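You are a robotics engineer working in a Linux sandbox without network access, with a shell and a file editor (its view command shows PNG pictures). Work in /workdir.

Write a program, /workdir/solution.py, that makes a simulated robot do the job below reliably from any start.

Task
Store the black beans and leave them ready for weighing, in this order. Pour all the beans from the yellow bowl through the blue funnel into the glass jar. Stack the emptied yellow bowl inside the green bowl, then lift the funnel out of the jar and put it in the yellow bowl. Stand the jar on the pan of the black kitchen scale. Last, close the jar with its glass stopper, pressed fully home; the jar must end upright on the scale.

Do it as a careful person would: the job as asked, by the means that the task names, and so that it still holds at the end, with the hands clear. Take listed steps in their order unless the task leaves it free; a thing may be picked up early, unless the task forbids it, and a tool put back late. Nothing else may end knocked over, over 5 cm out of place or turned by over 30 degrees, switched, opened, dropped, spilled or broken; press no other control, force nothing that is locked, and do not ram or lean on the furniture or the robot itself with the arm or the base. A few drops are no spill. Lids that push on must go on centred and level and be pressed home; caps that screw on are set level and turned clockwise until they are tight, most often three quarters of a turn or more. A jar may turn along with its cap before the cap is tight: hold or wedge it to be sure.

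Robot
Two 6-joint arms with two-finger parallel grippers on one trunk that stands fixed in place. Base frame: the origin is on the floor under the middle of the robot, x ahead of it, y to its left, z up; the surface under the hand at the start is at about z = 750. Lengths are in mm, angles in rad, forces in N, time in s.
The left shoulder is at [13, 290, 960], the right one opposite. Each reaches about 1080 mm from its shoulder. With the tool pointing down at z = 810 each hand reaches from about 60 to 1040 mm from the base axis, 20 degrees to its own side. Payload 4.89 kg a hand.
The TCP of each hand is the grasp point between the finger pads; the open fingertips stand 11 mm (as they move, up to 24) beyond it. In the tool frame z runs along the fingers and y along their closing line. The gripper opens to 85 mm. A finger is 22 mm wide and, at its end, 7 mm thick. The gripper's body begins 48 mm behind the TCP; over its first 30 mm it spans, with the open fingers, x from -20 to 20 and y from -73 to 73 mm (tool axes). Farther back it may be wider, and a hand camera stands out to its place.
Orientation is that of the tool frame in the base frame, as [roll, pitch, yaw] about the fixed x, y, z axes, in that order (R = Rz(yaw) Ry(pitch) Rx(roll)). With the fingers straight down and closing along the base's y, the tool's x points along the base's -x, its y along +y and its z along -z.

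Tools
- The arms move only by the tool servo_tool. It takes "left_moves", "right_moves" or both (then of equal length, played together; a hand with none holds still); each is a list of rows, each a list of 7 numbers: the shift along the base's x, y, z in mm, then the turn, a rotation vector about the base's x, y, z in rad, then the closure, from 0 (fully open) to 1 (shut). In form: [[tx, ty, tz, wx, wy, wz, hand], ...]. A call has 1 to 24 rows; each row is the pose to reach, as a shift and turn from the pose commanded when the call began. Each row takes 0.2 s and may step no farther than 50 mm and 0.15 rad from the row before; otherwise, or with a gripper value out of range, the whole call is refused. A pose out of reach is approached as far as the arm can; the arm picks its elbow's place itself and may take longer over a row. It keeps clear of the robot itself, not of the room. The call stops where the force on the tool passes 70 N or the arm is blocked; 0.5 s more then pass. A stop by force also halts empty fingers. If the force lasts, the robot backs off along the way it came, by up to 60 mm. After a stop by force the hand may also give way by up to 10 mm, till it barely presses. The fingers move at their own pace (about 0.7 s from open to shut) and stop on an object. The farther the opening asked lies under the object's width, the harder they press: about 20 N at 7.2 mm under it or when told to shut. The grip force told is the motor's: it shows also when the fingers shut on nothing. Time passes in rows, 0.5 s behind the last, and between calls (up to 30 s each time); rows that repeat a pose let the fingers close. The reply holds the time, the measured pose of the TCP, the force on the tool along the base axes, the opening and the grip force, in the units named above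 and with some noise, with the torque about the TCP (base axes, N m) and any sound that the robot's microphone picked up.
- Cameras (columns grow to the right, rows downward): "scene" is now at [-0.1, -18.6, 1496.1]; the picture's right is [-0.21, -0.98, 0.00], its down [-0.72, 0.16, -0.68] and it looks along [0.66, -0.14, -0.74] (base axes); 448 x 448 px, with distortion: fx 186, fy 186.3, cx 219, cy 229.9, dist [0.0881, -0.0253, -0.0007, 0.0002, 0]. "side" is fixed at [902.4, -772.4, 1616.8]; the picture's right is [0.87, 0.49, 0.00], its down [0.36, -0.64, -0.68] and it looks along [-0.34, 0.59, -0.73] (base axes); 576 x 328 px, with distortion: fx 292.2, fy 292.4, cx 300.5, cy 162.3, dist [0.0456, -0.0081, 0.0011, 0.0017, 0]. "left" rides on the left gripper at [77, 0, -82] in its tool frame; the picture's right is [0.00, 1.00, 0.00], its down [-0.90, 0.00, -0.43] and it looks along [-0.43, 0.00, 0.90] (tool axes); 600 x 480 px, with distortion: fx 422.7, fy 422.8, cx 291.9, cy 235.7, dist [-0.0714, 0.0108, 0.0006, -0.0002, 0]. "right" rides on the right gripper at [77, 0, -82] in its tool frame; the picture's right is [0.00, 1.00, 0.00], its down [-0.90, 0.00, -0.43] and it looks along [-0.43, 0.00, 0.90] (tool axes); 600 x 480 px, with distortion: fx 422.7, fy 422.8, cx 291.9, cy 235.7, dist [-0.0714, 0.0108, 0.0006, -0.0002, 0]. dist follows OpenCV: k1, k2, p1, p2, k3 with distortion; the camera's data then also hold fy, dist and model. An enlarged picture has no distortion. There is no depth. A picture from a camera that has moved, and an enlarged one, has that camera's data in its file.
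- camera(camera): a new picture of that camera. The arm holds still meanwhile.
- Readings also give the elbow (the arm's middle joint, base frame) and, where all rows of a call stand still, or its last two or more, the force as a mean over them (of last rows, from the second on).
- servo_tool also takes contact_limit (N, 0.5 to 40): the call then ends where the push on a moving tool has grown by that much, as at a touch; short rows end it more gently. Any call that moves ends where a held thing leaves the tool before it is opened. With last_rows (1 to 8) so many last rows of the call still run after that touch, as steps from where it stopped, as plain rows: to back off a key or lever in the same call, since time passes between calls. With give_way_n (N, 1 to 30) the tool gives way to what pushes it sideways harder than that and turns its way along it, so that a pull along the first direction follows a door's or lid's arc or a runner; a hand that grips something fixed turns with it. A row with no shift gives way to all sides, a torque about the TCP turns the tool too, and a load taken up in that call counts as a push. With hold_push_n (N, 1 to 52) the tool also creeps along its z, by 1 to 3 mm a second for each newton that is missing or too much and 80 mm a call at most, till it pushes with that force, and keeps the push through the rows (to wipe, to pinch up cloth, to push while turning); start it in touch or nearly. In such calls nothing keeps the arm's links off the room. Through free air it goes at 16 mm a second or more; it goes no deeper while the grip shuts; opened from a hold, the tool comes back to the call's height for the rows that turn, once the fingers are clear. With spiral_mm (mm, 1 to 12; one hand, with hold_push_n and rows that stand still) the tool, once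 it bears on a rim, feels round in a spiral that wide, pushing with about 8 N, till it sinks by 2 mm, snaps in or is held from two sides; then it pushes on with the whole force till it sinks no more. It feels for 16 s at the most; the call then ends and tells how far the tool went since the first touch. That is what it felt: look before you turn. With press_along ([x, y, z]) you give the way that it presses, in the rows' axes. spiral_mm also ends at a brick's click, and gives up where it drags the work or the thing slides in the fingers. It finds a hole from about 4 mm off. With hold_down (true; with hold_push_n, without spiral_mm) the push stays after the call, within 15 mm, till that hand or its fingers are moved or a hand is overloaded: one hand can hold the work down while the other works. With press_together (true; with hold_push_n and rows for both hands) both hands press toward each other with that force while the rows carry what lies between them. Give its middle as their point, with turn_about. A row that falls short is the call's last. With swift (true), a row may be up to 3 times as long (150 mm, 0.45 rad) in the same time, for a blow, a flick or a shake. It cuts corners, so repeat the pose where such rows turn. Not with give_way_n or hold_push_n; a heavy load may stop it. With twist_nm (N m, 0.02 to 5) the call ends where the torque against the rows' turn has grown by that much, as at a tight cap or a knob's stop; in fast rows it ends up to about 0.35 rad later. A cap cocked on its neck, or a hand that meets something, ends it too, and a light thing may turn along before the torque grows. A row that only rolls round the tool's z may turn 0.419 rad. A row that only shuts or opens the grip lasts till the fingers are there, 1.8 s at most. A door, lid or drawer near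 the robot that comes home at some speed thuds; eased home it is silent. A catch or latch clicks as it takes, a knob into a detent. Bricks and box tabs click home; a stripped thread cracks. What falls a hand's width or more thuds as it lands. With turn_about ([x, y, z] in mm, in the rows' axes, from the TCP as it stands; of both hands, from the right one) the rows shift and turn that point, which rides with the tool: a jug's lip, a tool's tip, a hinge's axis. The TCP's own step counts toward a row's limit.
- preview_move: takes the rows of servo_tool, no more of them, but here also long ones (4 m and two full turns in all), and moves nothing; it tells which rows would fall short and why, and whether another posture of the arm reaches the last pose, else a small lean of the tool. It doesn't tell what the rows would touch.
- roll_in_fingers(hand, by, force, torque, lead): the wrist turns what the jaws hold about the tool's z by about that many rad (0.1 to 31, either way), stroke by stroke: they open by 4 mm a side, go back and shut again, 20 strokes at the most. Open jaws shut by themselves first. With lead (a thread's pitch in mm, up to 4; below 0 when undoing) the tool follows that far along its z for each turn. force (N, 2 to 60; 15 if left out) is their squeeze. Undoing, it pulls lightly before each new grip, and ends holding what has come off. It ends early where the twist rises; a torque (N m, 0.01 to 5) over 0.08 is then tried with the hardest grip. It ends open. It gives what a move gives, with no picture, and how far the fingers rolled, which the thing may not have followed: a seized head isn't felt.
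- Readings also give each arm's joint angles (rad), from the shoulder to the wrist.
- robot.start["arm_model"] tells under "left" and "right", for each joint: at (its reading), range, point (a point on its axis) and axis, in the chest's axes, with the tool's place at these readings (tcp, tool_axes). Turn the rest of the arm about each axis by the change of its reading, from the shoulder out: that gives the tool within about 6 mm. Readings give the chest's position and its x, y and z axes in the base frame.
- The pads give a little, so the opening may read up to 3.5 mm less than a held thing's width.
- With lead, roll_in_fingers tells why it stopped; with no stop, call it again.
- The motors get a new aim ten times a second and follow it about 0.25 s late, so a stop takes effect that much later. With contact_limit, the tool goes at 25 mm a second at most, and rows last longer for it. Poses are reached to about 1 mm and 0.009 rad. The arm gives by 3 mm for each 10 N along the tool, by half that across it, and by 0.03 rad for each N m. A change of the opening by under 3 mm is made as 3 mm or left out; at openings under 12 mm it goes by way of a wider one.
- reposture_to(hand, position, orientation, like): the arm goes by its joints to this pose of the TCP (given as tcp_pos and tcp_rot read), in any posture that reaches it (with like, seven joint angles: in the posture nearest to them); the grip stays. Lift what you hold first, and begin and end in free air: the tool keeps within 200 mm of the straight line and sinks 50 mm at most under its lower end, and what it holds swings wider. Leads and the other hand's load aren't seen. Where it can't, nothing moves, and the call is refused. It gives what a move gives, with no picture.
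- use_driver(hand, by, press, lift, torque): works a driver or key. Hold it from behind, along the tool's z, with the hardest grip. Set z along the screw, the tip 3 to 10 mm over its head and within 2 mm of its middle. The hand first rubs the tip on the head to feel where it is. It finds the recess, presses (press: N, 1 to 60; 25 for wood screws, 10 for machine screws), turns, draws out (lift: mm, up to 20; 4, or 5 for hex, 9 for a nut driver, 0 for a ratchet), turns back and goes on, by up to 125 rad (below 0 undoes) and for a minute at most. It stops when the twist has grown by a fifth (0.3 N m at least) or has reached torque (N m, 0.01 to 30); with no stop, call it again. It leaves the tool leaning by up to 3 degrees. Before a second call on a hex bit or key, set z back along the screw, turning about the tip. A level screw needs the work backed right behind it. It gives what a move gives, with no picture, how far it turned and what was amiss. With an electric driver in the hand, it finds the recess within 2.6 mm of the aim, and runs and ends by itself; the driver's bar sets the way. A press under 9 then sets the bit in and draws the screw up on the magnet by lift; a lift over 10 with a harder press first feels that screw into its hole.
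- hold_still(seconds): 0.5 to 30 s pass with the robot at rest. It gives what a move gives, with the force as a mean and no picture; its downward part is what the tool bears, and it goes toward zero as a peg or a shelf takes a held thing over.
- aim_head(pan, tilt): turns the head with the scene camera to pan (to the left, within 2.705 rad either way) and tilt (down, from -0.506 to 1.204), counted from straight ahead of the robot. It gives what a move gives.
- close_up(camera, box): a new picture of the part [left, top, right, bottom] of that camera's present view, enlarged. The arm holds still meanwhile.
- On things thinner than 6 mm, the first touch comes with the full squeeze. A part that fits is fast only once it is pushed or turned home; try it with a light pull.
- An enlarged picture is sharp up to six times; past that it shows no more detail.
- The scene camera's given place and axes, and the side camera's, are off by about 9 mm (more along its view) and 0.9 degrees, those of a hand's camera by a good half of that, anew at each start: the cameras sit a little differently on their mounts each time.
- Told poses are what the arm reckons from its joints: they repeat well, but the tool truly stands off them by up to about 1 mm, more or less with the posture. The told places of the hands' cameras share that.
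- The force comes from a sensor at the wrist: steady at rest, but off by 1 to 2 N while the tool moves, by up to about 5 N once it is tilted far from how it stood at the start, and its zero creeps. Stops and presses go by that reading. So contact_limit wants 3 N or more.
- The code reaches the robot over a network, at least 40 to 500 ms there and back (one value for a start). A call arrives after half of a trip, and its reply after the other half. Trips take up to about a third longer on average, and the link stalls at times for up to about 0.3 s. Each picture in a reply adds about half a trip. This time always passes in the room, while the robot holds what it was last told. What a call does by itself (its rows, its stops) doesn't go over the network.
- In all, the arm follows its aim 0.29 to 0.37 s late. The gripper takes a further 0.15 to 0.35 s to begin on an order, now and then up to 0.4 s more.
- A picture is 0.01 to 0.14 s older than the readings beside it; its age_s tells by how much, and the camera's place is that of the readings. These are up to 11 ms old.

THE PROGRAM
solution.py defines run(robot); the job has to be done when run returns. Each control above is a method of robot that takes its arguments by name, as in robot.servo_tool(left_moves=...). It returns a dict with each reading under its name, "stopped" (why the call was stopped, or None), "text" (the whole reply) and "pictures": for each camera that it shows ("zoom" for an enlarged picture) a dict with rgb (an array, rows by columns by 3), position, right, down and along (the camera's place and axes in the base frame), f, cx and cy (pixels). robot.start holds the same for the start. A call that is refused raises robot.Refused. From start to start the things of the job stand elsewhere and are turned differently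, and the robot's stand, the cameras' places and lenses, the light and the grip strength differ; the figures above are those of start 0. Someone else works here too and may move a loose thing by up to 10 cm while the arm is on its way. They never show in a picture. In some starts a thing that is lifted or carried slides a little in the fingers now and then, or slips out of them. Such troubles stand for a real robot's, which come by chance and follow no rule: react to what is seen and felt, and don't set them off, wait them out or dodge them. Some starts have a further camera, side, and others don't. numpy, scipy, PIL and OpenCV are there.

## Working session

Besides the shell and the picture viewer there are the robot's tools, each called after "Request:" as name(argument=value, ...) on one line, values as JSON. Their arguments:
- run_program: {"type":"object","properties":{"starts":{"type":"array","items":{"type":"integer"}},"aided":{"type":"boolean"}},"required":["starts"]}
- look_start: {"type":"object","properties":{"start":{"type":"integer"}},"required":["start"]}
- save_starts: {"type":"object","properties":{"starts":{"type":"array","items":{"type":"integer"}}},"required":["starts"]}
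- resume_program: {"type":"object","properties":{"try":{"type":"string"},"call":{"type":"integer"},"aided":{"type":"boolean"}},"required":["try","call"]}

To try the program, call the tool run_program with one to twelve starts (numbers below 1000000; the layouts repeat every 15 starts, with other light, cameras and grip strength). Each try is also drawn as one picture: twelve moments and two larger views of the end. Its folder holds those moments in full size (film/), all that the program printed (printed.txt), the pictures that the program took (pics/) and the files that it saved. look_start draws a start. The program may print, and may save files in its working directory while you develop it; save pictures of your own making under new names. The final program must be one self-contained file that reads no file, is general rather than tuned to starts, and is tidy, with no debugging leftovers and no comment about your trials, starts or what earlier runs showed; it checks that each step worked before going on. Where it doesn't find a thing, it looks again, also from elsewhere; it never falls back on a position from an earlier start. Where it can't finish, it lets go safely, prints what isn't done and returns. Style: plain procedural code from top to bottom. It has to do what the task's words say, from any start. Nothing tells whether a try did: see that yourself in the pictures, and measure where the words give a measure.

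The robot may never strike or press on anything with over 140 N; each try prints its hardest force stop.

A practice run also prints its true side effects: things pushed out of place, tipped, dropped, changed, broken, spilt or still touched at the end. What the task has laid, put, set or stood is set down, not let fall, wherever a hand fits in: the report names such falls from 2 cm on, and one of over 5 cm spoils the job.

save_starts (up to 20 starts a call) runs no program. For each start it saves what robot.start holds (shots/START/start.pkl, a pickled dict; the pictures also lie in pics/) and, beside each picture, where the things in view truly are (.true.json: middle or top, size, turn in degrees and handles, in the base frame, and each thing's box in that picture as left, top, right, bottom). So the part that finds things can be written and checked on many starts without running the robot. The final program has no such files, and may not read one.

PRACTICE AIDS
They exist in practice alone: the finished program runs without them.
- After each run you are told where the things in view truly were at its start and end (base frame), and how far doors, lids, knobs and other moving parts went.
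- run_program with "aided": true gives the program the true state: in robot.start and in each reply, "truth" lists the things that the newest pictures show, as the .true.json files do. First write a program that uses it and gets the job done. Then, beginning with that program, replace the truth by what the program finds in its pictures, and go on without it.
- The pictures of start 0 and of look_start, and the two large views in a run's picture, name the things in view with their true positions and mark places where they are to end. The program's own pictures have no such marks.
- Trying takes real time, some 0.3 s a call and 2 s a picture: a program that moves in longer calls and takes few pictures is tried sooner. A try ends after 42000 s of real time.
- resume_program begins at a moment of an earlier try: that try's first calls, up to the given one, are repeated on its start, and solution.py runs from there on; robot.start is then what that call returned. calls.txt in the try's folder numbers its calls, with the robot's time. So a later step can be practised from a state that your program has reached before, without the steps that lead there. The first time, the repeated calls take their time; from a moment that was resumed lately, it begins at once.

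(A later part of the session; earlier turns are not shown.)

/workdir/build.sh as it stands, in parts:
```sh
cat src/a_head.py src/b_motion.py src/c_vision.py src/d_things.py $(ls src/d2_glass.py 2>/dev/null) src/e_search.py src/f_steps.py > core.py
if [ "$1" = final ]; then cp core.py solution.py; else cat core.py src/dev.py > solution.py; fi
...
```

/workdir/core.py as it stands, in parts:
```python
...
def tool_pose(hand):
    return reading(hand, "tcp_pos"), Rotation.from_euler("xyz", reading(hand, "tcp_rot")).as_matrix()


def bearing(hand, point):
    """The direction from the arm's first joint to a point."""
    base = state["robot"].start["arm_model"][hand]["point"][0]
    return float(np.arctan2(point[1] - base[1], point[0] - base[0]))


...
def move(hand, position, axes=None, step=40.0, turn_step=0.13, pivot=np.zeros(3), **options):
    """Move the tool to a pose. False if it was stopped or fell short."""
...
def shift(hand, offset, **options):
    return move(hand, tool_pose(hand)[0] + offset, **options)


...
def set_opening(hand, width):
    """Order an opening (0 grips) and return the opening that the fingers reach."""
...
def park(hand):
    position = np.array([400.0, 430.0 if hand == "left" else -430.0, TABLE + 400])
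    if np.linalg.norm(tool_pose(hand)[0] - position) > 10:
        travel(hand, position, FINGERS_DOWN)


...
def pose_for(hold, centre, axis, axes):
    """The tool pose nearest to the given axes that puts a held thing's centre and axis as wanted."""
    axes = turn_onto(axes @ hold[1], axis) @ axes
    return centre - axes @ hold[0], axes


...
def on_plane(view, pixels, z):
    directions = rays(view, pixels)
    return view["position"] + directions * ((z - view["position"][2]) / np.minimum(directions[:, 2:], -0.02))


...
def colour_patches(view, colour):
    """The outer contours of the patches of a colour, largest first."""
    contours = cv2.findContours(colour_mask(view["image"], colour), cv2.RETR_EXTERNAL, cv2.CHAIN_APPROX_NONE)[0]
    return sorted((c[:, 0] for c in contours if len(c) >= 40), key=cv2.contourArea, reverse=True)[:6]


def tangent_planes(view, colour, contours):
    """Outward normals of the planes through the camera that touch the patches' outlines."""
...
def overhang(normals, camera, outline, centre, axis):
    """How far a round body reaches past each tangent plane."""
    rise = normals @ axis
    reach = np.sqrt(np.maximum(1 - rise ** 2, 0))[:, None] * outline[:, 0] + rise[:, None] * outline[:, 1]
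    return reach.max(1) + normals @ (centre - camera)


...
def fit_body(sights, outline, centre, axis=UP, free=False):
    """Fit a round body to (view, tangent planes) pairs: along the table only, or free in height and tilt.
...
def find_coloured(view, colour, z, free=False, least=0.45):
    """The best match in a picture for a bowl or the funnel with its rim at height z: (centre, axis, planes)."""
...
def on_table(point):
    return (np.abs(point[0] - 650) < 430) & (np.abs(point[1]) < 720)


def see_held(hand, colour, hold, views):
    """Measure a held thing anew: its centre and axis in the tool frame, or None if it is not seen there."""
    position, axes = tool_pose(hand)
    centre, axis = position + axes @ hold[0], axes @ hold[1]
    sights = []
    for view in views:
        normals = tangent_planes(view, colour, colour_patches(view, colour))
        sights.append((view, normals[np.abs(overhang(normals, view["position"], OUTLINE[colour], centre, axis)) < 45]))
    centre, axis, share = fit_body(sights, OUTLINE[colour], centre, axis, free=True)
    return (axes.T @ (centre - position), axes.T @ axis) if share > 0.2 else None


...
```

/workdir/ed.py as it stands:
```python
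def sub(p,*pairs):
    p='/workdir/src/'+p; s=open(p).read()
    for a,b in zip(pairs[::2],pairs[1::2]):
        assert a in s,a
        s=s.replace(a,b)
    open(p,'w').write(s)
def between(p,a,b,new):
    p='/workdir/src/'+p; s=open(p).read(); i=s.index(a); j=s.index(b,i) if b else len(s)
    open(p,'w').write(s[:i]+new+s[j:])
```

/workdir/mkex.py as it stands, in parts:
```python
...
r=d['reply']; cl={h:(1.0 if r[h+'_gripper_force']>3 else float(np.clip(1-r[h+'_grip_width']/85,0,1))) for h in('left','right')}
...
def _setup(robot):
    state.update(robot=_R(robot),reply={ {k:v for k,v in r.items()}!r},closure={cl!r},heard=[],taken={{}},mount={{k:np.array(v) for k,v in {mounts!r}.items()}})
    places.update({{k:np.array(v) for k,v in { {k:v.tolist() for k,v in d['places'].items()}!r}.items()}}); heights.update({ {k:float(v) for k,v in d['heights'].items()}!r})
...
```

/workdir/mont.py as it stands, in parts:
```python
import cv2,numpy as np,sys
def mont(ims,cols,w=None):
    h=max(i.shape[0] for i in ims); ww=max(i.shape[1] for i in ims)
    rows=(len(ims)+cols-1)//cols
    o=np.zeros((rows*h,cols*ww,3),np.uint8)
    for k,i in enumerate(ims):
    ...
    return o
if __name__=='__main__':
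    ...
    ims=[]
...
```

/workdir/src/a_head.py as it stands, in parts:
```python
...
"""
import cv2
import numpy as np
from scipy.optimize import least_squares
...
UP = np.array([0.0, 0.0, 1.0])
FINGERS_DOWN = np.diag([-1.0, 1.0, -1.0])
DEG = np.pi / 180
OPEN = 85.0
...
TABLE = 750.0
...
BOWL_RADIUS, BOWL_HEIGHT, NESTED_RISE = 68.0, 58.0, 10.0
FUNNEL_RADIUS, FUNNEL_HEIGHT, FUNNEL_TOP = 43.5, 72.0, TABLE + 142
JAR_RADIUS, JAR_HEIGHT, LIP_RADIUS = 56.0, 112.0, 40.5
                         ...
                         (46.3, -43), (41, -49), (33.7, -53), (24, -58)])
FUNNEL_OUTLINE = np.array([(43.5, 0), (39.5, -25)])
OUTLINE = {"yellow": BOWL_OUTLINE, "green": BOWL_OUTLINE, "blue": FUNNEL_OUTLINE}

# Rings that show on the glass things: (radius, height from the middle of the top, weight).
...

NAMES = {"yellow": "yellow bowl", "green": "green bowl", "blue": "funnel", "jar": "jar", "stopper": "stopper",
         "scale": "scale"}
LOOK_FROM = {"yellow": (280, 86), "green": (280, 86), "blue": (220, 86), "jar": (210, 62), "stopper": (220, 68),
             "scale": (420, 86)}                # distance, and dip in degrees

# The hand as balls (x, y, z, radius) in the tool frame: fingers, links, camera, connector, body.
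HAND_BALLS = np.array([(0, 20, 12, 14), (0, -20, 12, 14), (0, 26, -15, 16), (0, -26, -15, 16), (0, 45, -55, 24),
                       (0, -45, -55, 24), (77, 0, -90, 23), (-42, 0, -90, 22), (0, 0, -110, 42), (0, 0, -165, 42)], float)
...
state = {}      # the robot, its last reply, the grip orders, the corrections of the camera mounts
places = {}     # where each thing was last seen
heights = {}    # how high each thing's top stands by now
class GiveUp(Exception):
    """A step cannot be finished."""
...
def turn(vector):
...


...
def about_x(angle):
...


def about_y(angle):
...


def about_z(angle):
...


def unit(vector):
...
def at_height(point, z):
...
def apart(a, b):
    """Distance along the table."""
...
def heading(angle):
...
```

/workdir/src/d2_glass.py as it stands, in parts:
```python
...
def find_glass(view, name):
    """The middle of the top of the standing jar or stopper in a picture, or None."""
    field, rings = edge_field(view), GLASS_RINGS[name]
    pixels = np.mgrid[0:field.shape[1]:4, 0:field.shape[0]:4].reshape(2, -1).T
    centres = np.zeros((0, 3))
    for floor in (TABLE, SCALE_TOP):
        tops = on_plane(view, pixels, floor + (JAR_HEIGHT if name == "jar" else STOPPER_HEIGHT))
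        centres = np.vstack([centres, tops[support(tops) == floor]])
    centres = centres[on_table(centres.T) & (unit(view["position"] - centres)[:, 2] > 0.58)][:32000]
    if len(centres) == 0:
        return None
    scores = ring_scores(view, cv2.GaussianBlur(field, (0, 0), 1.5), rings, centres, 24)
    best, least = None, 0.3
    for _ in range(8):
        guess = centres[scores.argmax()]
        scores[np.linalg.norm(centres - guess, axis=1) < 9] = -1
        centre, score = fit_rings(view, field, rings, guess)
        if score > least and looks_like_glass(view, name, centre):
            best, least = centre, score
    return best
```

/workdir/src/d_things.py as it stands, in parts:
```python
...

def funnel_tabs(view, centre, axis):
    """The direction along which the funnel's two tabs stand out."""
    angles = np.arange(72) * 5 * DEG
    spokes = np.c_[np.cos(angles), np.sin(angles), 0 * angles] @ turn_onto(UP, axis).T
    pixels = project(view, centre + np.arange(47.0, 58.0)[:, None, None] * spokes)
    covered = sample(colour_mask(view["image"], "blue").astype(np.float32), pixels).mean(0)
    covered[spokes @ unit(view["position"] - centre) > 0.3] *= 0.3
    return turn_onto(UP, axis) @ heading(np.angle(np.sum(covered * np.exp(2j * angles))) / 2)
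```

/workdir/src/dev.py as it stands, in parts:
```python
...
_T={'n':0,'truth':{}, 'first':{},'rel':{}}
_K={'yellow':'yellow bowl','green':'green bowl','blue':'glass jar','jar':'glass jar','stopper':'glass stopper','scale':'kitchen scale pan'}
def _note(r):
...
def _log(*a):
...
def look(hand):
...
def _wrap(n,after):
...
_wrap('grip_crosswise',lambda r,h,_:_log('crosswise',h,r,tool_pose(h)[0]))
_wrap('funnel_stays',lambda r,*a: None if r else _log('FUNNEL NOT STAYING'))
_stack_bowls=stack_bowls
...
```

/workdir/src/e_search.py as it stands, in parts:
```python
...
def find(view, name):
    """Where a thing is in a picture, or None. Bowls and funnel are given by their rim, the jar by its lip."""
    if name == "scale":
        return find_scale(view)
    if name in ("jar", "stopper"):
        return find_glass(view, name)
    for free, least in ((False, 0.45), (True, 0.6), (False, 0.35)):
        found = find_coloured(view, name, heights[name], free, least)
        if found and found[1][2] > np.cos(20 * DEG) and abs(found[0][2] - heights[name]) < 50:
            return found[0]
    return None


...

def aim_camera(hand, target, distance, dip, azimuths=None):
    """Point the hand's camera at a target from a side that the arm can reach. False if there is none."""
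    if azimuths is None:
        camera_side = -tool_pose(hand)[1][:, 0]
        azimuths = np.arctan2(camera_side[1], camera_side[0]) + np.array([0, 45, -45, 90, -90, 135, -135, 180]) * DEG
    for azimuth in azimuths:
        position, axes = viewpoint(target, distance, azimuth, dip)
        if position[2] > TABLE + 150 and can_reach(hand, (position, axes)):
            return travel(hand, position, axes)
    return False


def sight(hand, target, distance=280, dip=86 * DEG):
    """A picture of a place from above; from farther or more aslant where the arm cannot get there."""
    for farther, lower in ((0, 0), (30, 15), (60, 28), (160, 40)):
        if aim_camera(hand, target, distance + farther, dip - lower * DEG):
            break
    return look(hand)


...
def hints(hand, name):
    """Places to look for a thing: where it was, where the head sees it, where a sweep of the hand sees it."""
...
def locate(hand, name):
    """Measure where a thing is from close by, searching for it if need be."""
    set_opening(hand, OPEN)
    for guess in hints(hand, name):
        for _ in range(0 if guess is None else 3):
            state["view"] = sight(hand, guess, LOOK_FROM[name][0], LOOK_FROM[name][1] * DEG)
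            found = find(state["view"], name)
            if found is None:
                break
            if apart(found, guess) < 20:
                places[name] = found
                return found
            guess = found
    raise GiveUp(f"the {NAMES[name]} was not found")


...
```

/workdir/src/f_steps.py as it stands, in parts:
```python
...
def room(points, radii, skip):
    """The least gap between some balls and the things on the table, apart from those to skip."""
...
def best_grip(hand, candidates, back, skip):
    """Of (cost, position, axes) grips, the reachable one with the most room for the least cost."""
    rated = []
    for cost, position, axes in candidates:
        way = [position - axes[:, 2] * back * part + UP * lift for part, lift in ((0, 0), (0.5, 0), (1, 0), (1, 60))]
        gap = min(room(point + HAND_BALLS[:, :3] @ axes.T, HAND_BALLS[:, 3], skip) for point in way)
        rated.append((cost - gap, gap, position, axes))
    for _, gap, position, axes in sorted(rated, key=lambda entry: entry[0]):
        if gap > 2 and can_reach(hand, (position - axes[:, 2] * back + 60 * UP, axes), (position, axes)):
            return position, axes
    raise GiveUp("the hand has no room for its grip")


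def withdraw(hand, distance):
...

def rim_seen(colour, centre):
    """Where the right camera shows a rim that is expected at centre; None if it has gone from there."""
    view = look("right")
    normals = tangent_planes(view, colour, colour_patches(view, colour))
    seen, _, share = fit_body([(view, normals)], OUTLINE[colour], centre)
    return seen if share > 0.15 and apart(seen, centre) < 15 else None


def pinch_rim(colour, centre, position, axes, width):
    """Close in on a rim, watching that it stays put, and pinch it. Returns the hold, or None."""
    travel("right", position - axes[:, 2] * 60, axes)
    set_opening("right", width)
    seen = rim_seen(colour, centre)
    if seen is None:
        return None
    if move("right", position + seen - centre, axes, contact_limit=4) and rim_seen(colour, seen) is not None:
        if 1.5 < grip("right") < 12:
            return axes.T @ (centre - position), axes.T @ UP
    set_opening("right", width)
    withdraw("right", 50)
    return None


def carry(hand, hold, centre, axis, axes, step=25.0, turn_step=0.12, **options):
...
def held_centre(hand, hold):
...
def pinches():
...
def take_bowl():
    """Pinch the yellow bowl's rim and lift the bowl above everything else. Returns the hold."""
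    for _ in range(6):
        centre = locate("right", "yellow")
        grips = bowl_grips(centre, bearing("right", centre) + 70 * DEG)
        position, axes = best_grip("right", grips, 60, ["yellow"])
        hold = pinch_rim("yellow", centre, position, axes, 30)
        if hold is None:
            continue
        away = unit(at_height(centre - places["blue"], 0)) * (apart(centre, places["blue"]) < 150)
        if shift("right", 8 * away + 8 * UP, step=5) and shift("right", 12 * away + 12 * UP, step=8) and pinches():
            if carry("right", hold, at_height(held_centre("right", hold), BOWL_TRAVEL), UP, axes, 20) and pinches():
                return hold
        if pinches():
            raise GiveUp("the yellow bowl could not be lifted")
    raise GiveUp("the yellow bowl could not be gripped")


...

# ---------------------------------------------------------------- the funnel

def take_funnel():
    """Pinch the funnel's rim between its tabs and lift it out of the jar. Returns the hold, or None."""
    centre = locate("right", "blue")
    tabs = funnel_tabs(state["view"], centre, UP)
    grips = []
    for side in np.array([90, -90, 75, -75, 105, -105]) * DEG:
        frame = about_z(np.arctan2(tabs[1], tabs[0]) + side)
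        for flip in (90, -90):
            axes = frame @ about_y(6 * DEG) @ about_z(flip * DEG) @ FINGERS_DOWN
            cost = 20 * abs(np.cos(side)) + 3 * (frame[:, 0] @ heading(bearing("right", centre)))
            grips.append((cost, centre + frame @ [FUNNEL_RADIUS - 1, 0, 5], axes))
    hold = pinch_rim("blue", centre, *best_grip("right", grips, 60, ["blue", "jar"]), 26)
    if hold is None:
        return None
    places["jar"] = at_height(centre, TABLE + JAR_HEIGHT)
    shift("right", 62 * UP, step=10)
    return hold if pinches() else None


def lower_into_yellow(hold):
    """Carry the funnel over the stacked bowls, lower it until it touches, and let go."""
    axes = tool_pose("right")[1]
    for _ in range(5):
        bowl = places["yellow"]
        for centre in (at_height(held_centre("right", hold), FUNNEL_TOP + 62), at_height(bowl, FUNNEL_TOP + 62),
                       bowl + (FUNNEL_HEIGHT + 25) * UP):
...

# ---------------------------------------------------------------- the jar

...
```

```bash
cd /workdir && python3 - <<'E'
from ed import *
sub('a_head.py','''FUNNEL_OUTLINE = np.array([(43.5, 0), (39.5, -25)])
''','''FUNNEL_OUTLINE = np.array([(43.5, 0), (39.5, -25)])
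FUNNEL_WITH_SPOUT = np.vstack([FUNNEL_OUTLINE, (11, -FUNNEL_HEIGHT)])
''','''NAMES = {"yellow": "yellow bowl", "green": "green bowl", "blue": "funnel", "jar": "jar", "stopper": "stopper",
         "scale": "scale"}
LOOK_FROM = {"yellow": (280, 86), "green": (280, 86), "blue": (220, 86), "jar": (210, 62), "stopper": (220, 68),
             "scale": (420, 86)}                # distance, and dip in degrees
''','''NAMES = {"yellow": "yellow bowl", "green": "green bowl", "blue": "funnel", "fallen": "fallen funnel", "jar": "jar",
         "stopper": "stopper", "scale": "scale"}
LOOK_FROM = {"yellow": (280, 86), "green": (280, 86), "blue": (220, 86), "fallen": (290, 86), "jar": (210, 62),
             "stopper": (235, 58), "scale": (420, 86)}      # distance, and dip in degrees
''')
sub('d2_glass.py','best, least = None, 0.3','best, least = None, 0.25')
sub('d_things.py','''def funnel_tabs''','''# ---------------------------------------------------------------- the funnel

def find_fallen(view):
    """The middle of a blue patch of the funnel's size that lies on the table, or None."""
    for contour in colour_patches(view, "blue"):
        footprint = on_plane(view, contour, TABLE + 35)
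        if 2000 < cv2.contourArea(footprint[:, :2].astype(np.float32)) < 30000 and on_table(footprint.mean(0)):
            return footprint.mean(0)
    return None


def fit_funnel(views, middle):
    """The middle of the rim and the axis of the funnel in whatever way it lies there; None if no way fits."""
    sights = [(view, tangent_planes(view, "blue", colour_patches(view, "blue")[:1])) for view in views]
    guesses = [(at_height(middle, FUNNEL_TOP), UP), (middle + 25 * UP, UP), (middle - 25 * UP, about_y(3.1) @ UP)]
    for azimuth in np.arange(8) * 45 * DEG:
        axis = about_z(azimuth) @ about_y(65 * DEG) @ UP
        guesses.append((middle + 25 * axis, axis))

    def touching(fit):
        return sum(np.sum(np.abs(overhang(n, view["position"], FUNNEL_WITH_SPOUT, *fit[:2])) < 1.5) for view, n in sights)

    centre, axis, share = max((fit_body(sights, FUNNEL_WITH_SPOUT, *guess, free=True) for guess in guesses), key=touching)
    return (centre, axis) if share > 0.25 else None


def funnel_tabs''')
sub('e_search.py','''    if name in ("jar", "stopper"):''','''    if name == "fallen":
        return find_fallen(view)
    if name in ("jar", "stopper"):''',
'''def aim_camera(hand, target, distance, dip, azimuths=None):
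    """Point the hand's camera at a target from a side that the arm can reach. False if there is none."""
    if azimuths is None:
        camera_side = -tool_pose(hand)[1][:, 0]
        azimuths = np.arctan2(camera_side[1], camera_side[0]) + np.array([0, 45, -45, 90, -90, 135, -135, 180]) * DEG
''','''def aim_camera(hand, target, distance, dip, azimuths):
    """Point the hand's camera at a target along the first azimuth that the arm can reach. False if there is none."""
''','''def sight(hand, target, distance=280, dip=86 * DEG):
    """A picture of a place from above; from farther or more aslant where the arm cannot get there."""
''','''def sight(hand, target, distance, dip=86 * DEG, swing=0.0):
    """A picture of a place from above; from farther or more aslant where the arm cannot get there.

    The camera looks from the side that it is on, or from so much farther round as swing tells.
    """
    facing = -tool_pose(hand)[1][:, 0]
    azimuths = np.arctan2(facing[1], facing[0]) + swing + np.array([0, 45, -45, 90, -90, 135, -135, 180]) * DEG
''','''dip - lower * DEG):''','''dip - lower * DEG, azimuths):''',
'''    for guess in hints(hand, name):
        for _ in range(0 if guess is None else 3):
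            state["view"] = sight(hand, guess, LOOK_FROM[name][0], LOOK_FROM[name][1] * DEG)
            found = find(state["view"], name)
            if found is None:
                break
''','''    swing = 0.0
    for guess in hints(hand, name):
        for _ in range(0 if guess is None else 3):
            state["view"] = sight(hand, guess, LOOK_FROM[name][0], LOOK_FROM[name][1] * DEG, swing)
            found = find(state["view"], name)
            swing = 70 * DEG if found is None else 0.0
            if found is None:
                break
''')
sub('f_steps.py','''        gap = min(room(point + HAND_BALLS[:, :3] @ axes.T, HAND_BALLS[:, 3], skip) for point in way)
        rated.append((cost - gap, gap, position, axes))
''','''        balls, radii = HAND_BALLS[:, :3] @ axes.T, HAND_BALLS[:, 3]
        gap = min(room(point + balls, radii, skip) for point in way)
        if np.min(position[2] + balls[:, 2] - radii) > TABLE + 4:
            rated.append((cost - gap, gap, position, axes))
''','''def rim_seen(colour, centre):''','''def rim_seen(colour, centre, axis):''','''OUTLINE[colour], centre)
    return seen if''','''OUTLINE[colour], centre, axis)
    return seen if''','def pinch_rim(colour, centre, position, axes, width):','def pinch_rim(colour, centre, axis, position, axes, width):',
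'rim_seen(colour, centre)\n','rim_seen(colour, centre, axis)\n','rim_seen(colour, seen)','rim_seen(colour, seen, axis)','axes.T @ (centre - position), axes.T @ UP','axes.T @ (centre - position), axes.T @ axis',
'pinch_rim("yellow", centre, position','pinch_rim("yellow", centre, UP, position')
between('f_steps.py','def take_funnel','# ---------------------------------------------------------------- the jar','''def funnel_pose(undisturbed):
    """The middle of the funnel's rim, its axis and the direction of its tabs: in the jar, or where it has fallen."""
    if undisturbed:
        centre = locate("right", "blue")
        places["jar"] = at_height(centre, TABLE + JAR_HEIGHT)
        return centre, UP, funnel_tabs(state["view"], centre, UP)
    for _ in range(3):
        middle = locate("right", "fallen")
        views = [state["view"], sight("right", middle, 330, 62 * DEG, 90 * DEG)]
        pose = fit_funnel(views, middle)
        if pose:
            frontal = max(views, key=lambda view: pose[1] @ unit(view["position"] - pose[0]))
            return *pose, funnel_tabs(frontal, *pose)
    raise GiveUp("the way the funnel lies could not be made out")


def take_funnel(centre, axis, tabs):
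    """Pinch the funnel's rim between its tabs and lift it clear of the jar. Returns the hold, or None."""
    places["blue"] = places["fallen"] = centre
    grips = []
    for side in np.r_[45:136:15, -135:-44:15] * DEG:
        outward = turn(axis * side) @ tabs
        frame = np.array([outward, np.cross(axis, outward), axis]).T
        for lean, flip in itertools.product((0, 25, -25, 45, -45), (90, -90)):
            axes = frame @ about_y(6 * DEG) @ about_x(lean * DEG) @ about_z(flip * DEG) @ FINGERS_DOWN
            cost = 20 * abs(np.cos(side)) + 3 * (outward @ heading(bearing("right", centre))) + 90 * (1 + axes[2, 2])
            grips.append((cost, centre + frame @ [FUNNEL_RADIUS - 1, 0, 5 - abs(lean) / 9], axes))
    skip = ["blue", "jar"] if centre[2] > TABLE + JAR_HEIGHT else ["blue"]
    hold = pinch_rim("blue", centre, axis, *best_grip("right", grips, 60, skip), 26)
    if hold:
        shift("right", (FUNNEL_TOP + 62 - centre[2]) * UP, step=10)
    return hold if pinches() else None


def lower_into_yellow(hold):
    """Carry the funnel over the stacked bowls, lower it until it touches, and let go."""
    for _ in range(5):
        bowl, here = places["yellow"], held_centre("right", hold)
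        carry("right", hold, at_height(here, FUNNEL_TOP + 62), UP, tool_pose("right")[1])
        grips = [(8 * abs(yaw), *pose_for(hold, bowl + 25 * UP, UP, about_z(yaw) @ tool_pose("right")[1]))
                 for yaw in np.arange(-5, 7) * 30 * DEG]
        _, axes = best_grip("right", grips, 40, ["yellow", "green", "blue"])
        for centre in (at_height(bowl, FUNNEL_TOP + 62), bowl + (FUNNEL_HEIGHT + 25) * UP):
            if not pinches():
                return
            carry("right", hold, centre, UP, axes)
            places["fallen"] = held_centre("right", hold)
        found = find_coloured(look("right"), "yellow", bowl[2], least=0.25)
        if found and apart(found[0], bowl) < 12:
            places["yellow"], floor = found[0], found[0] - (BOWL_HEIGHT - 5) * UP
            carry("right", hold, floor + (FUNNEL_HEIGHT + 30) * UP, UP, axes, 12)
            carry("right", hold, floor + (FUNNEL_HEIGHT - 8) * UP, UP, axes, 3, contact_limit=3)
            set_opening("right", 22)
            withdraw("right", 60)
            return
        if found:
            places["yellow"] = found[0]
        else:
            carry("right", hold, at_height(bowl, FUNNEL_TOP + 62), UP, axes)
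            carry("right", hold, at_height(bowl, FUNNEL_TOP + 62) - 200 * heading(bearing("right", bowl)), UP, axes)
            locate("left", "yellow")
            park("left")
    raise GiveUp("the yellow bowl could not be reached")


def funnel_in_bowl():
    """Whether the funnel is seen inside the yellow bowl's rim."""
    set_opening("right", OPEN)
    view = sight("right", places["yellow"], 330)
    found = find_coloured(view, "yellow", heights["yellow"], least=0.25)
    bowl = found[0] if found else places["yellow"]
    for patch in colour_patches(view, "blue")[:1]:
        if cv2.contourArea(patch) > 1500 and apart(on_plane(view, patch, heights["yellow"]).mean(0), bowl) < 45:
            places["yellow"] = places["green"] = bowl
            places["blue"] = bowl + 25 * UP
            return True
    return False


def move_funnel():
    for attempt in range(6):
        hold = take_funnel(*funnel_pose(attempt == 0))
        if hold:
            lower_into_yellow(hold)
        if funnel_in_bowl():
            return
    raise GiveUp("the funnel is not in the yellow bowl")


''')
sub('a_head.py','import cv2\n','import itertools\n\nimport cv2\n')
sub('dev.py',"'blue':'glass jar',","'blue':'glass jar','fallen':'funnel',","_wrap('funnel_stays'","_wrap('funnel_pose',lambda r,u:_log('funnel_pose v%d'%_T['n'],r[0]-36*r[1],r[1]*57.3,r[2]*57.3,_T['truth']['funnel']['centre'],_T['truth']['funnel']['tilt']))\n_wrap('funnel_stays'")
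E
sh build.sh
cat > ex2.py <<'E'
def run(robot):
    _setup(robot)
    rng=np.random.default_rng(SEED)
    pose=None
    p,R=tool_pose('right'); move('right',at_height(p,FUNNEL_TOP+67))
    for k in range(4):
        spot=np.array([rng.uniform(600,720),rng.uniform(-220,-140),FUNNEL_TOP+67.])
        move('right',spot); set_opening('right',26); state['robot'].hold_still(seconds=3); places['fallen']=spot
        for _ in range(3):
            pose=funnel_pose(False); t=_T['truth']['funnel']; print(k,'fell',t['centre'],t['tilt'],'est',(pose[0]-36*pose[1]).round(),round(np.arccos(pose[1][2])/DEG))
            hold=take_funnel(*pose); print('  hold',hold is not None,'elev',round(np.arcsin(-tool_pose('right')[1][2,2])/DEG))
            if hold: break
        if k<3: carry('right',hold,held_centre('right',hold),UP,tool_pose('right')[1])
    lower_into_yellow(hold); print(funnel_in_bowl()); park('right')
SEED=1
E
python3 mkex.py 15 12 54 ex2.py
```

```text
resume call ['149', '241.5', 's', 'camera']
```

Request:
resume_program(try="015_start12", call=149, aided=true)

```text
start 12: the program ran to its end; ended at 527 s after 141 calls; force stops 0; side effects: none; picture: runs/020_start12/film.png
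truly, at the start (base frame, mm): bowl middle [581.0, -169.0, 779.0], turned 90.0 degrees; glass jar middle [691.0, -26.0, 806.0], turned 85.0 degrees; green bowl top [795.0, -314.0, 755.0], turned 109.0 degrees; funnel middle [691.0, -30.0, 856.0], turned 90.0 degrees; yellow bowl top [581.0, -169.0, 755.0], turned 90.0 degrees; kitchen scale pan top [388.0, -48.0, 768.0], turned -180.0 degrees
truly, at the end (base frame, mm): bowl middle [796.0, -315.0, 788.0], turned 87.0 degrees; glass jar middle [690.0, -26.0, 806.0], turned 85.0 degrees; green bowl top [796.0, -314.0, 755.0], turned 109.0 degrees; funnel middle [797.0, -322.0, 800.0], turned -153.0 degrees; yellow bowl top [796.0, -315.0, 764.0], turned 87.0 degrees; kitchen scale pan top [388.0, -48.0, 768.0], turned -180.0 degrees
truly, parts that move: kitchen scale tare button slides from 0 (shut) to 2 (open) mm: -0 at the start, -0 to -0 on the way, -0 at the end
247 servo   ['heard: thud'] [661.9, -143.6, 958.5] [0.4, -0.3, 0.6] w 26.0 set_opening
0 fell [709.0, -172.0, 777.0] 61 est [ 711. -170.  776.] 62
  hold False elev 70
0 fell [709.0, -172.0, 776.0] 61 est [ 711. -170.  778.] 62
  hold True elev 70
311 servo   ['heard: thud'] [618.1, -144.6, 959.3] [0.6, -1.7, -0.6] w 26.0 set_opening
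322 MOVED v10 funnel [709.0, -172.0, 776.0] -> [832.0, -133.0, 777.0] tilt 61 sight<locate:fallen<funnel_pose
1 fell [832.0, -133.0, 777.0] 61 est [ 834. -138.  779.] 62
  hold False elev 63
1 fell [832.0, -133.0, 777.0] 61 est [ 833. -137.  779.] 63
  hold True elev 67
387 SHORT right [809.1, -104.0, 953.1] [806.3, -104.9, 959.5] carry
391 servo   ['heard: thud'] [636.7, -185.6, 958.7] [1.0, 1.5, 0.6] w 26.4 set_opening
401 MOVED v19 funnel [832.0, -133.0, 777.0] -> [544.0, -261.0, 777.0] tilt 61 sight<locate:fallen<funnel_pose
2 fell [544.0, -261.0, 777.0] 61 est [ 547. -264.  777.] 61
  hold True elev 70
434 SHORT right [511.3, -242.6, 954.0] [511.4, -243.5, 956.3] carry
439 servo   ['heard: thud'] [699.4, -190.1, 959.7] [0.3, 1.1, 0.4] w 26.4 set_opening
450 MOVED v24 funnel [544.0, -261.0, 777.0] -> [649.0, -352.0, 777.0] tilt 61 sight<locate:fallen<funnel_pose
3 fell [649.0, -352.0, 777.0] 61 est [ 651. -340.  763.] 26
  hold False elev 70
3 fell [649.0, -352.0, 776.0] 61 est [ 647. -353.  773.] 60
  hold True elev 45
506 MOVED v32 funnel [650.0, -353.0, 777.0] -> [801.0, -317.0, 878.0] tilt 8 lower_into_yellow
523 MOVED v33 funnel [801.0, -317.0, 878.0] -> [797.0, -322.0, 800.0] tilt 0 sight<funnel_in_bowl
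True
```

```bash
cd /workdir && cut -c1-170 runs/020_start12/log.txt | grep -v MOVED; python3 dv.py 20 4 1600 12/3 4 5 8 12 13 25 26
```

```text
247 servo   ['heard: thud'] [661.9, -143.6, 958.5] [0.4, -0.3, 0.6] w 26.0 set_opening
258 locate v2 right fallen [726.7, -181.9, 785.0] err [17.7, -9.9]
264 funnel_pose v3 [711.1, -169.6, 775.6] [47.7, -17.2, 26.7] [1.2, -47.1, -32.6] [709.0, -172.0, 777.0] 61
282 locate v6 right fallen [725.2, -178.0, 785.0] err [16.2, -6.0]
286 funnel_pose v7 [711.1, -169.8, 778.4] [47.8, -17.1, 26.6] [1.5, -47.0, -32.8] [709.0, -172.0, 776.0] 61
301 grip right 8.4
311 servo   ['heard: thud'] [618.1, -144.6, 959.3] [0.6, -1.7, -0.6] w 26.0 set_opening
325 locate v11 right fallen [818.7, -140.5, 785.0] err [-13.3, -7.5]
329 funnel_pose v12 [834.3, -137.6, 778.5] [-49.3, -11.0, 27.0] [26.9, -37.7, 33.7] [832.0, -133.0, 777.0] 61
350 locate v15 right fallen [819.2, -139.0, 785.0] err [-12.8, -6.0]
360 funnel_pose v16 [833.2, -137.4, 779.1] [-49.6, -12.3, 25.9] [25.9, -41.3, 30.1] [832.0, -133.0, 777.0] 61
381 grip right 8.4
387 SHORT right [809.1, -104.0, 953.1] [806.3, -104.9, 959.5] carry
391 servo   ['heard: thud'] [636.7, -185.6, 958.7] [1.0, 1.5, 0.6] w 26.4 set_opening
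404 locate v20 right fallen [535.3, -271.7, 785.0] err [-8.7, -10.7]
414 funnel_pose v21 [547.1, -264.4, 777.1] [-40.7, -29.6, 27.4] [40.1, -25.8, 31.8] [544.0, -261.0, 777.0] 61
428 grip right 8.4
434 SHORT right [511.3, -242.6, 954.0] [511.4, -243.5, 956.3] carry
439 servo   ['heard: thud'] [699.4, -190.1, 959.7] [0.3, 1.1, 0.4] w 26.4 set_opening
453 locate v25 right fallen [647.9, -338.3, 785.0] err [-1.1, 13.7]
459 funnel_pose v26 [650.8, -340.5, 762.5] [-8.9, 23.1, 51.6] [45.3, 34.3, -7.5] [649.0, -352.0, 777.0] 61
469 servo stopped in row 1 (right hand): TOUCH  [] [665.8, -338.4, 857.0] [0.7, 0.1, 0.9] w 26.0 move<pinch_rim<take_funnel
476 locate v28 right fallen [647.2, -338.0, 785.0] err [-1.8, 14.0]
480 funnel_pose v29 [647.1, -353.0, 772.7] [-2.9, 49.4, 28.8] [49.3, 16.8, -23.8] [649.0, -352.0, 776.0] 61
495 grip right 8.0
511 servo stopped in row 13 (right hand): TOUCH  [] [817.8, -353.2, 837.1] [0.0, -0.2, 0.2] w 8.0 move<carry<lower_into_yellow
523 funnel_in_bowl v33 -> True
```

View /workdir/v/a.png

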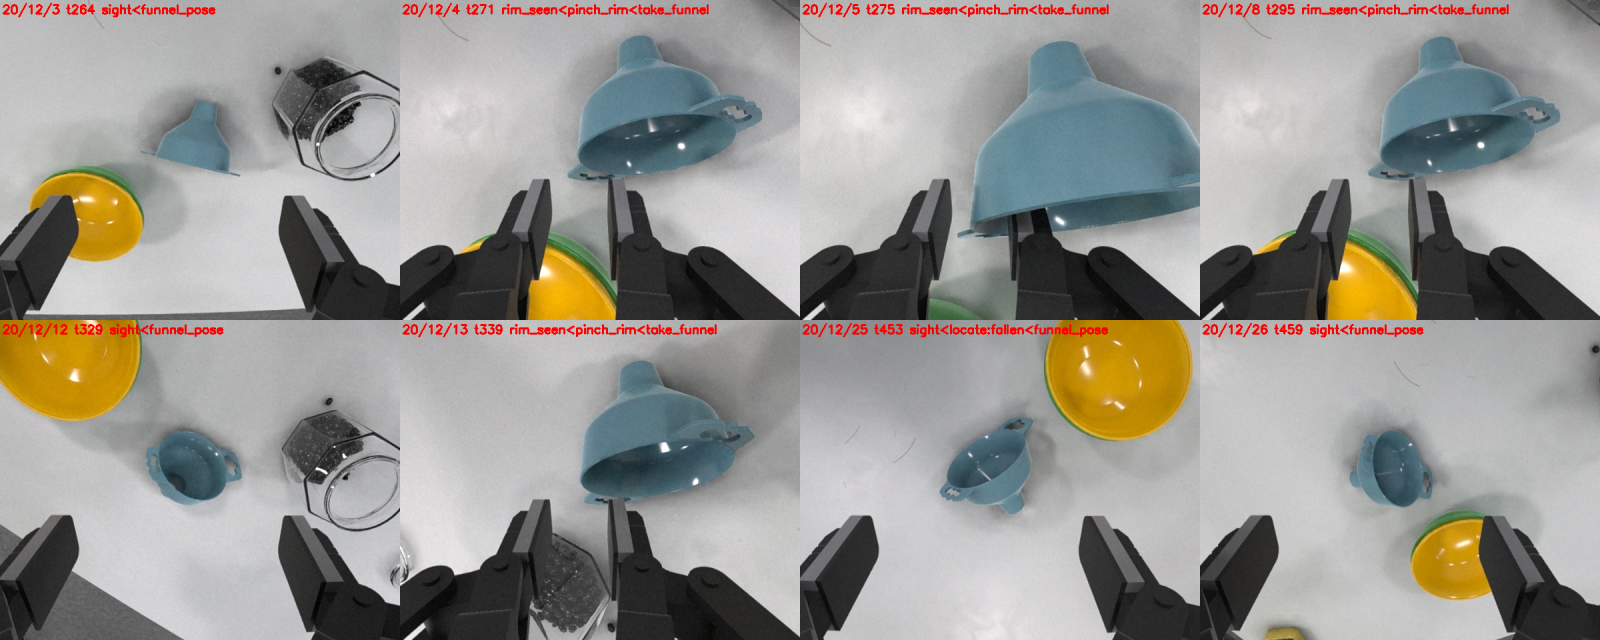

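```bash
cd /workdir && wc -l src/*.py && cat build.sh && cat src/a_head.py src/b_motion.py
```

```text
  120 src/a_head.py
  143 src/b_motion.py
  208 src/c_vision.py
   69 src/d2_glass.py
   62 src/d_things.py
   75 src/dev.py
  128 src/e_search.py
  521 src/f_steps.py
 1326 total
cat src/a_head.py src/b_motion.py src/c_vision.py src/d_things.py $(ls src/d2_glass.py 2>/dev/null) src/e_search.py src/f_steps.py > core.py
if [ "$1" = final ]; then cp core.py solution.py; else cat core.py src/dev.py > solution.py; fi
python3 -c "import solution"
"""Pour the beans into the jar, stack bowls and funnel, stand the jar on the scale and stopper it.

Lengths are in mm, angles in rad, forces in N; places are in the robot's base frame.
"""
import itertools

import cv2
import numpy as np
from scipy.optimize import least_squares
from scipy.spatial.transform import Rotation

UP = np.array([0.0, 0.0, 1.0])
FINGERS_DOWN = np.diag([-1.0, 1.0, -1.0])
DEG = np.pi / 180
OPEN = 85.0
CAMERA_PLACE = np.array([77.0, 0.0, -82.0])     # in the tool frame
CAMERA_AXIS = np.array([-0.43, 0.0, 0.903])
CAMERA_DIP = 64.55 * DEG                        # of its axis, with the fingers straight down
JOINTS = [0, 1, 3, 4, 5, 6]                     # the entries of the arm model that turn

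TABLE = 750.0
TRAVEL = TABLE + 250                            # empty fingers pass over everything at this height
BOWL_RADIUS, BOWL_HEIGHT, NESTED_RISE = 68.0, 58.0, 10.0
FUNNEL_RADIUS, FUNNEL_HEIGHT, FUNNEL_TOP = 43.5, 72.0, TABLE + 142
JAR_RADIUS, JAR_HEIGHT, LIP_RADIUS = 56.0, 112.0, 40.5
STOPPER_RADIUS, STOPPER_HEIGHT, KNOB_RADIUS, PLUG_DEPTH = 41.5, 44.0, 25.3, 14.0
SCALE_SIZE, SCALE_TOP, PAN_OFFSET = (220.0, 170.0), TABLE + 18, 18.0

# Convex outlines of the coloured things: (radius, height) from the middle of the rim.
BOWL_OUTLINE = np.array([(67.3, 0.5), (68.5, -1), (68, -3.2), (59.9, -20), (55.9, -28), (51.5, -36),
                         (46.3, -43), (41, -49), (33.7, -53), (24, -58)])
FUNNEL_OUTLINE = np.array([(43.5, 0), (39.5, -25)])
FUNNEL_WITH_SPOUT = np.vstack([FUNNEL_OUTLINE, (11, -FUNNEL_HEIGHT)])
OUTLINE = {"yellow": BOWL_OUTLINE, "green": BOWL_OUTLINE, "blue": FUNNEL_OUTLINE}

# Rings that show on the glass things: (radius, height from the middle of the top, weight).
GLASS_RINGS = {"jar": ((39.7, -2, 0.55), (36.5, -15.5, 0.45)), "stopper": ((24.5, -2.5, 0.5), (42.0, -26.0, 0.5))}

NAMES = {"yellow": "yellow bowl", "green": "green bowl", "blue": "funnel", "fallen": "fallen funnel", "jar": "jar",
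         "stopper": "stopper", "scale": "scale"}
LOOK_FROM = {"yellow": (280, 86), "green": (280, 86), "blue": (220, 86), "fallen": (290, 86), "jar": (210, 62),
             "stopper": (235, 58), "scale": (420, 86)}      # distance, and dip in degrees

# The hand as balls (x, y, z, radius) in the tool frame: fingers, links, camera, connector, body.
HAND_BALLS = np.array([(0, 20, 12, 14), (0, -20, 12, 14), (0, 26, -15, 16), (0, -26, -15, 16), (0, 45, -55, 24),
                       (0, -45, -55, 24), (77, 0, -90, 23), (-42, 0, -90, 22), (0, 0, -110, 42), (0, 0, -165, 42)], float)

BOWL_TRAVEL = FUNNEL_TOP + BOWL_HEIGHT + 15     # height of the carried bowl's rim
LIP_SETBACK = 15.0                              # of the pouring lip from the funnel's middle
POUR_TILTS = np.r_[30, 50, 55:70:3, 70:100:1.5, 100:113:2.5] * DEG
JAR_GRIP, STOPPER_GRIP = 5.0, 2.0               # from the top down to the TCP

OFFSET = np.zeros(3)
state = {}      # the robot, its last reply, the grip orders, the corrections of the camera mounts
places = {}     # where each thing was last seen
heights = {}    # how high each thing's top stands by now


class GiveUp(Exception):
    """A step cannot be finished."""


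# ---------------------------------------------------------------- geometry

def turn(vector):
    return cv2.Rodrigues(np.array(vector, float))[0]


def turn_vector(matrix):
    return Rotation.from_matrix(matrix).as_rotvec()


def about_x(angle):
    return turn([angle, 0, 0])


def about_y(angle):
    return turn([0, angle, 0])


def about_z(angle):
    return turn([0, 0, angle])


def unit(vector):
    return vector / np.maximum(np.linalg.norm(vector, axis=-1, keepdims=True), 1e-9)


def angle_between(a, b):
    return float(np.arccos(np.clip(unit(a) @ unit(b), -1, 1)))


def turn_onto(a, b):
    """The smallest turn that takes direction a to direction b."""
    return turn(unit(np.cross(a, b)) * angle_between(a, b))


def wrap(angle):
    return (angle + np.pi) % (2 * np.pi) - np.pi


def at_height(point, z):
    return np.array([point[0], point[1], z], float)


def apart(a, b):
    """Distance along the table."""
    return float(np.hypot(a[0] - b[0], a[1] - b[1]))


def heading(angle):
    return np.array([np.cos(angle), np.sin(angle), 0.0])


# The grip on the bowl, in a frame at the middle of its rim with the pouring lip along x: a pinch on the
# wall at the side, leaning 20 degrees with the wall and 35 degrees back so that the wrist stays high in the pour.
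BOWL_GRIP_PLACE = np.array([0.0, 66.0, 3.0])
BOWL_GRIP_AXES = about_x(-20 * DEG) @ FINGERS_DOWN @ about_y(-35 * DEG)


# ---------------------------------------------------------------- arms

def reading(hand, name):
    return np.array(state["reply"][f"{hand}_{name}"], float)


def tool_pose(hand):
    return reading(hand, "tcp_pos"), Rotation.from_euler("xyz", reading(hand, "tcp_rot")).as_matrix()


def bearing(hand, point):
    """The direction from the arm's first joint to a point."""
    base = state["robot"].start["arm_model"][hand]["point"][0]
    return float(np.arctan2(point[1] - base[1], point[0] - base[0]))


def arm_pose(hand, angles):
    """Tool pose, joint places and joint axes for the given joint angles."""
    start = state["robot"].start
    model = start["arm_model"][hand]
    origin, axes = np.array(start["chest position"], float), np.array(start["chest axes"], float).T
    points, directions = [], []
    for joint, angle in zip(JOINTS, angles):
        point, axis = np.array(model["point"][joint]), unit(np.array(model["axis"][joint]))
        points.append(origin + axes @ point)
        directions.append(axes @ axis)
        step = turn(axis * (angle - model["at"][joint]))
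        origin, axes = origin + axes @ (point - step @ point), axes @ step
    return origin + axes @ model["tcp"], axes @ np.array(model["tool_axes"]).T, np.array(points), np.array(directions)


def path(hand, start, end, step, turn_step, pivot=np.zeros(3)):
    """Poses from start to end. The pivot (tool frame) goes straight, and the wrist is not wound up."""
    yaws, tilts = [], []
    for position, axes in (start, end):
        quaternion = Rotation.from_matrix(axes @ FINGERS_DOWN).as_quat()
        middle = bearing(hand, position) + (0.2 if hand == "left" else -0.2)
        yaws.append(middle + wrap(2 * np.arctan2(quaternion[2], quaternion[3]) - middle))
        tilts.append(about_z(-yaws[-1]) @ axes)
    yaw, tilt = yaws[1] - yaws[0], turn_vector(tilts[1] @ tilts[0].T)
    if abs(wrap(yaw)) < 0.3:
        yaw = wrap(yaw)
    first, last = start[0] + start[1] @ pivot, end[0] + end[1] @ pivot
    swing = abs(yaw) + np.linalg.norm(tilt)
    length = np.linalg.norm(last - first) + swing * np.linalg.norm(pivot)
    count = max(1, int(np.ceil(max(length / step, swing / turn_step))))
    poses = []
    for part in np.arange(1, count + 1) / count:
        axes = about_z(yaws[0] + yaw * part) @ turn(tilt * part) @ tilts[0]
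        poses.append((first + (last - first) * part - axes @ pivot, axes))
    return poses


def can_reach(hand, *poses):
    """Whether the arm gets through these poses in turn, away from its limits and with its wrist high."""
    limits = np.array(state["robot"].start["arm_model"][hand]["range"])[JOINTS]
    angles, start = reading(hand, "joint angles")[JOINTS], tool_pose(hand)
    for end in poses:
        for position, axes in path(hand, start, end, 120, 0.5):
            for _ in range(25):
                now, now_axes, points, directions = arm_pose(hand, angles)
                error = np.r_[(position - now) / 300, turn_vector(axes @ now_axes.T)]
                if np.linalg.norm(error) < 0.004:
                    break
                jacobian = np.vstack([np.cross(directions, now - points).T / 300, directions.T])
                change = np.linalg.solve(jacobian.T @ jacobian + 1e-4 * np.eye(6), jacobian.T @ error)
                angles = np.clip(angles + change * min(1, 0.4 / np.abs(change).max()), *limits.T)
            else:
                return False
        near_limit = np.minimum(angles - limits[:, 0], limits[:, 1] - angles) < [0.1, 0.1, 0.3, 0.1, 0.1, 0.12]
        if near_limit.any() or np.sin(angles[4]) < 0.3 or points[3:, 2].min() < TABLE + 145:
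            return False
        start = end
    return True


def servo(hand, rows, **options):
    moves = [[float(value) for value in row] + [state["closure"][hand]] for row in rows]
    state["reply"] = state["robot"].servo_tool(**{hand + "_moves": moves}, **options)
    state["heard"] += [line for line in state["reply"]["text"].splitlines() if line.startswith("heard")]
    return state["reply"]


def move(hand, position, axes=None, step=40.0, turn_step=0.13, pivot=np.zeros(3), **options):
    """Move the tool to a pose. False if it was stopped or fell short."""
    end = np.array(position, float), tool_pose(hand)[1] if axes is None else axes
    for _ in range(8):
        position, axes = tool_pose(hand)
        poses = path(hand, (position, axes), end, step, turn_step, pivot)
        rows = [[*(p - position), *turn_vector(a @ axes.T)] for p, a in poses[:24]]
        if servo(hand, rows, **options)["stopped"]:
            return False
        if len(poses) <= 24:
            break
    position, axes = tool_pose(hand)
    return np.linalg.norm(position - end[0]) < 5 and np.linalg.norm(turn_vector(axes @ end[1].T)) < 0.05


def shift(hand, offset, **options):
    return move(hand, tool_pose(hand)[0] + offset, **options)


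def travel(hand, position, axes):
    """Take an empty hand to a pose by a way that passes over the things on the table."""
    now = tool_pose(hand)[0]
    if now[2] < TRAVEL - 30:
        move(hand, at_height(now, TRAVEL))
    if position[2] < TRAVEL - 30:
        move(hand, at_height(position, TRAVEL), axes)
    return move(hand, position, axes)


def set_opening(hand, width):
    """Order an opening (0 grips) and return the opening that the fingers reach."""
    closure = float(np.clip(1 - width / OPEN, 0, 1))
    if closure != state["closure"][hand]:
        state["closure"][hand] = closure
        servo(hand, np.zeros((3, 6)))
    return float(reading(hand, "grip_width"))


def holds(hand, least, most):
    return least < reading(hand, "grip_width") < most


def park(hand):
    position = np.array([400.0, 430.0 if hand == "left" else -430.0, TABLE + 400])
    if np.linalg.norm(tool_pose(hand)[0] - position) > 10:
        travel(hand, position, FINGERS_DOWN)


def viewpoint(target, distance, azimuth, dip):
    """The tool pose from which the hand's camera looks at a target along that azimuth and dip."""
    axes = about_z(azimuth) @ about_y(dip - CAMERA_DIP) @ FINGERS_DOWN
    return target - axes @ (CAMERA_AXIS * distance + CAMERA_PLACE), axes


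def pose_for(hold, centre, axis, axes):
    """The tool pose nearest to the given axes that puts a held thing's centre and axis as wanted."""
    axes = turn_onto(axes @ hold[1], axis) @ axes
    return centre - axes @ hold[0], axes
```

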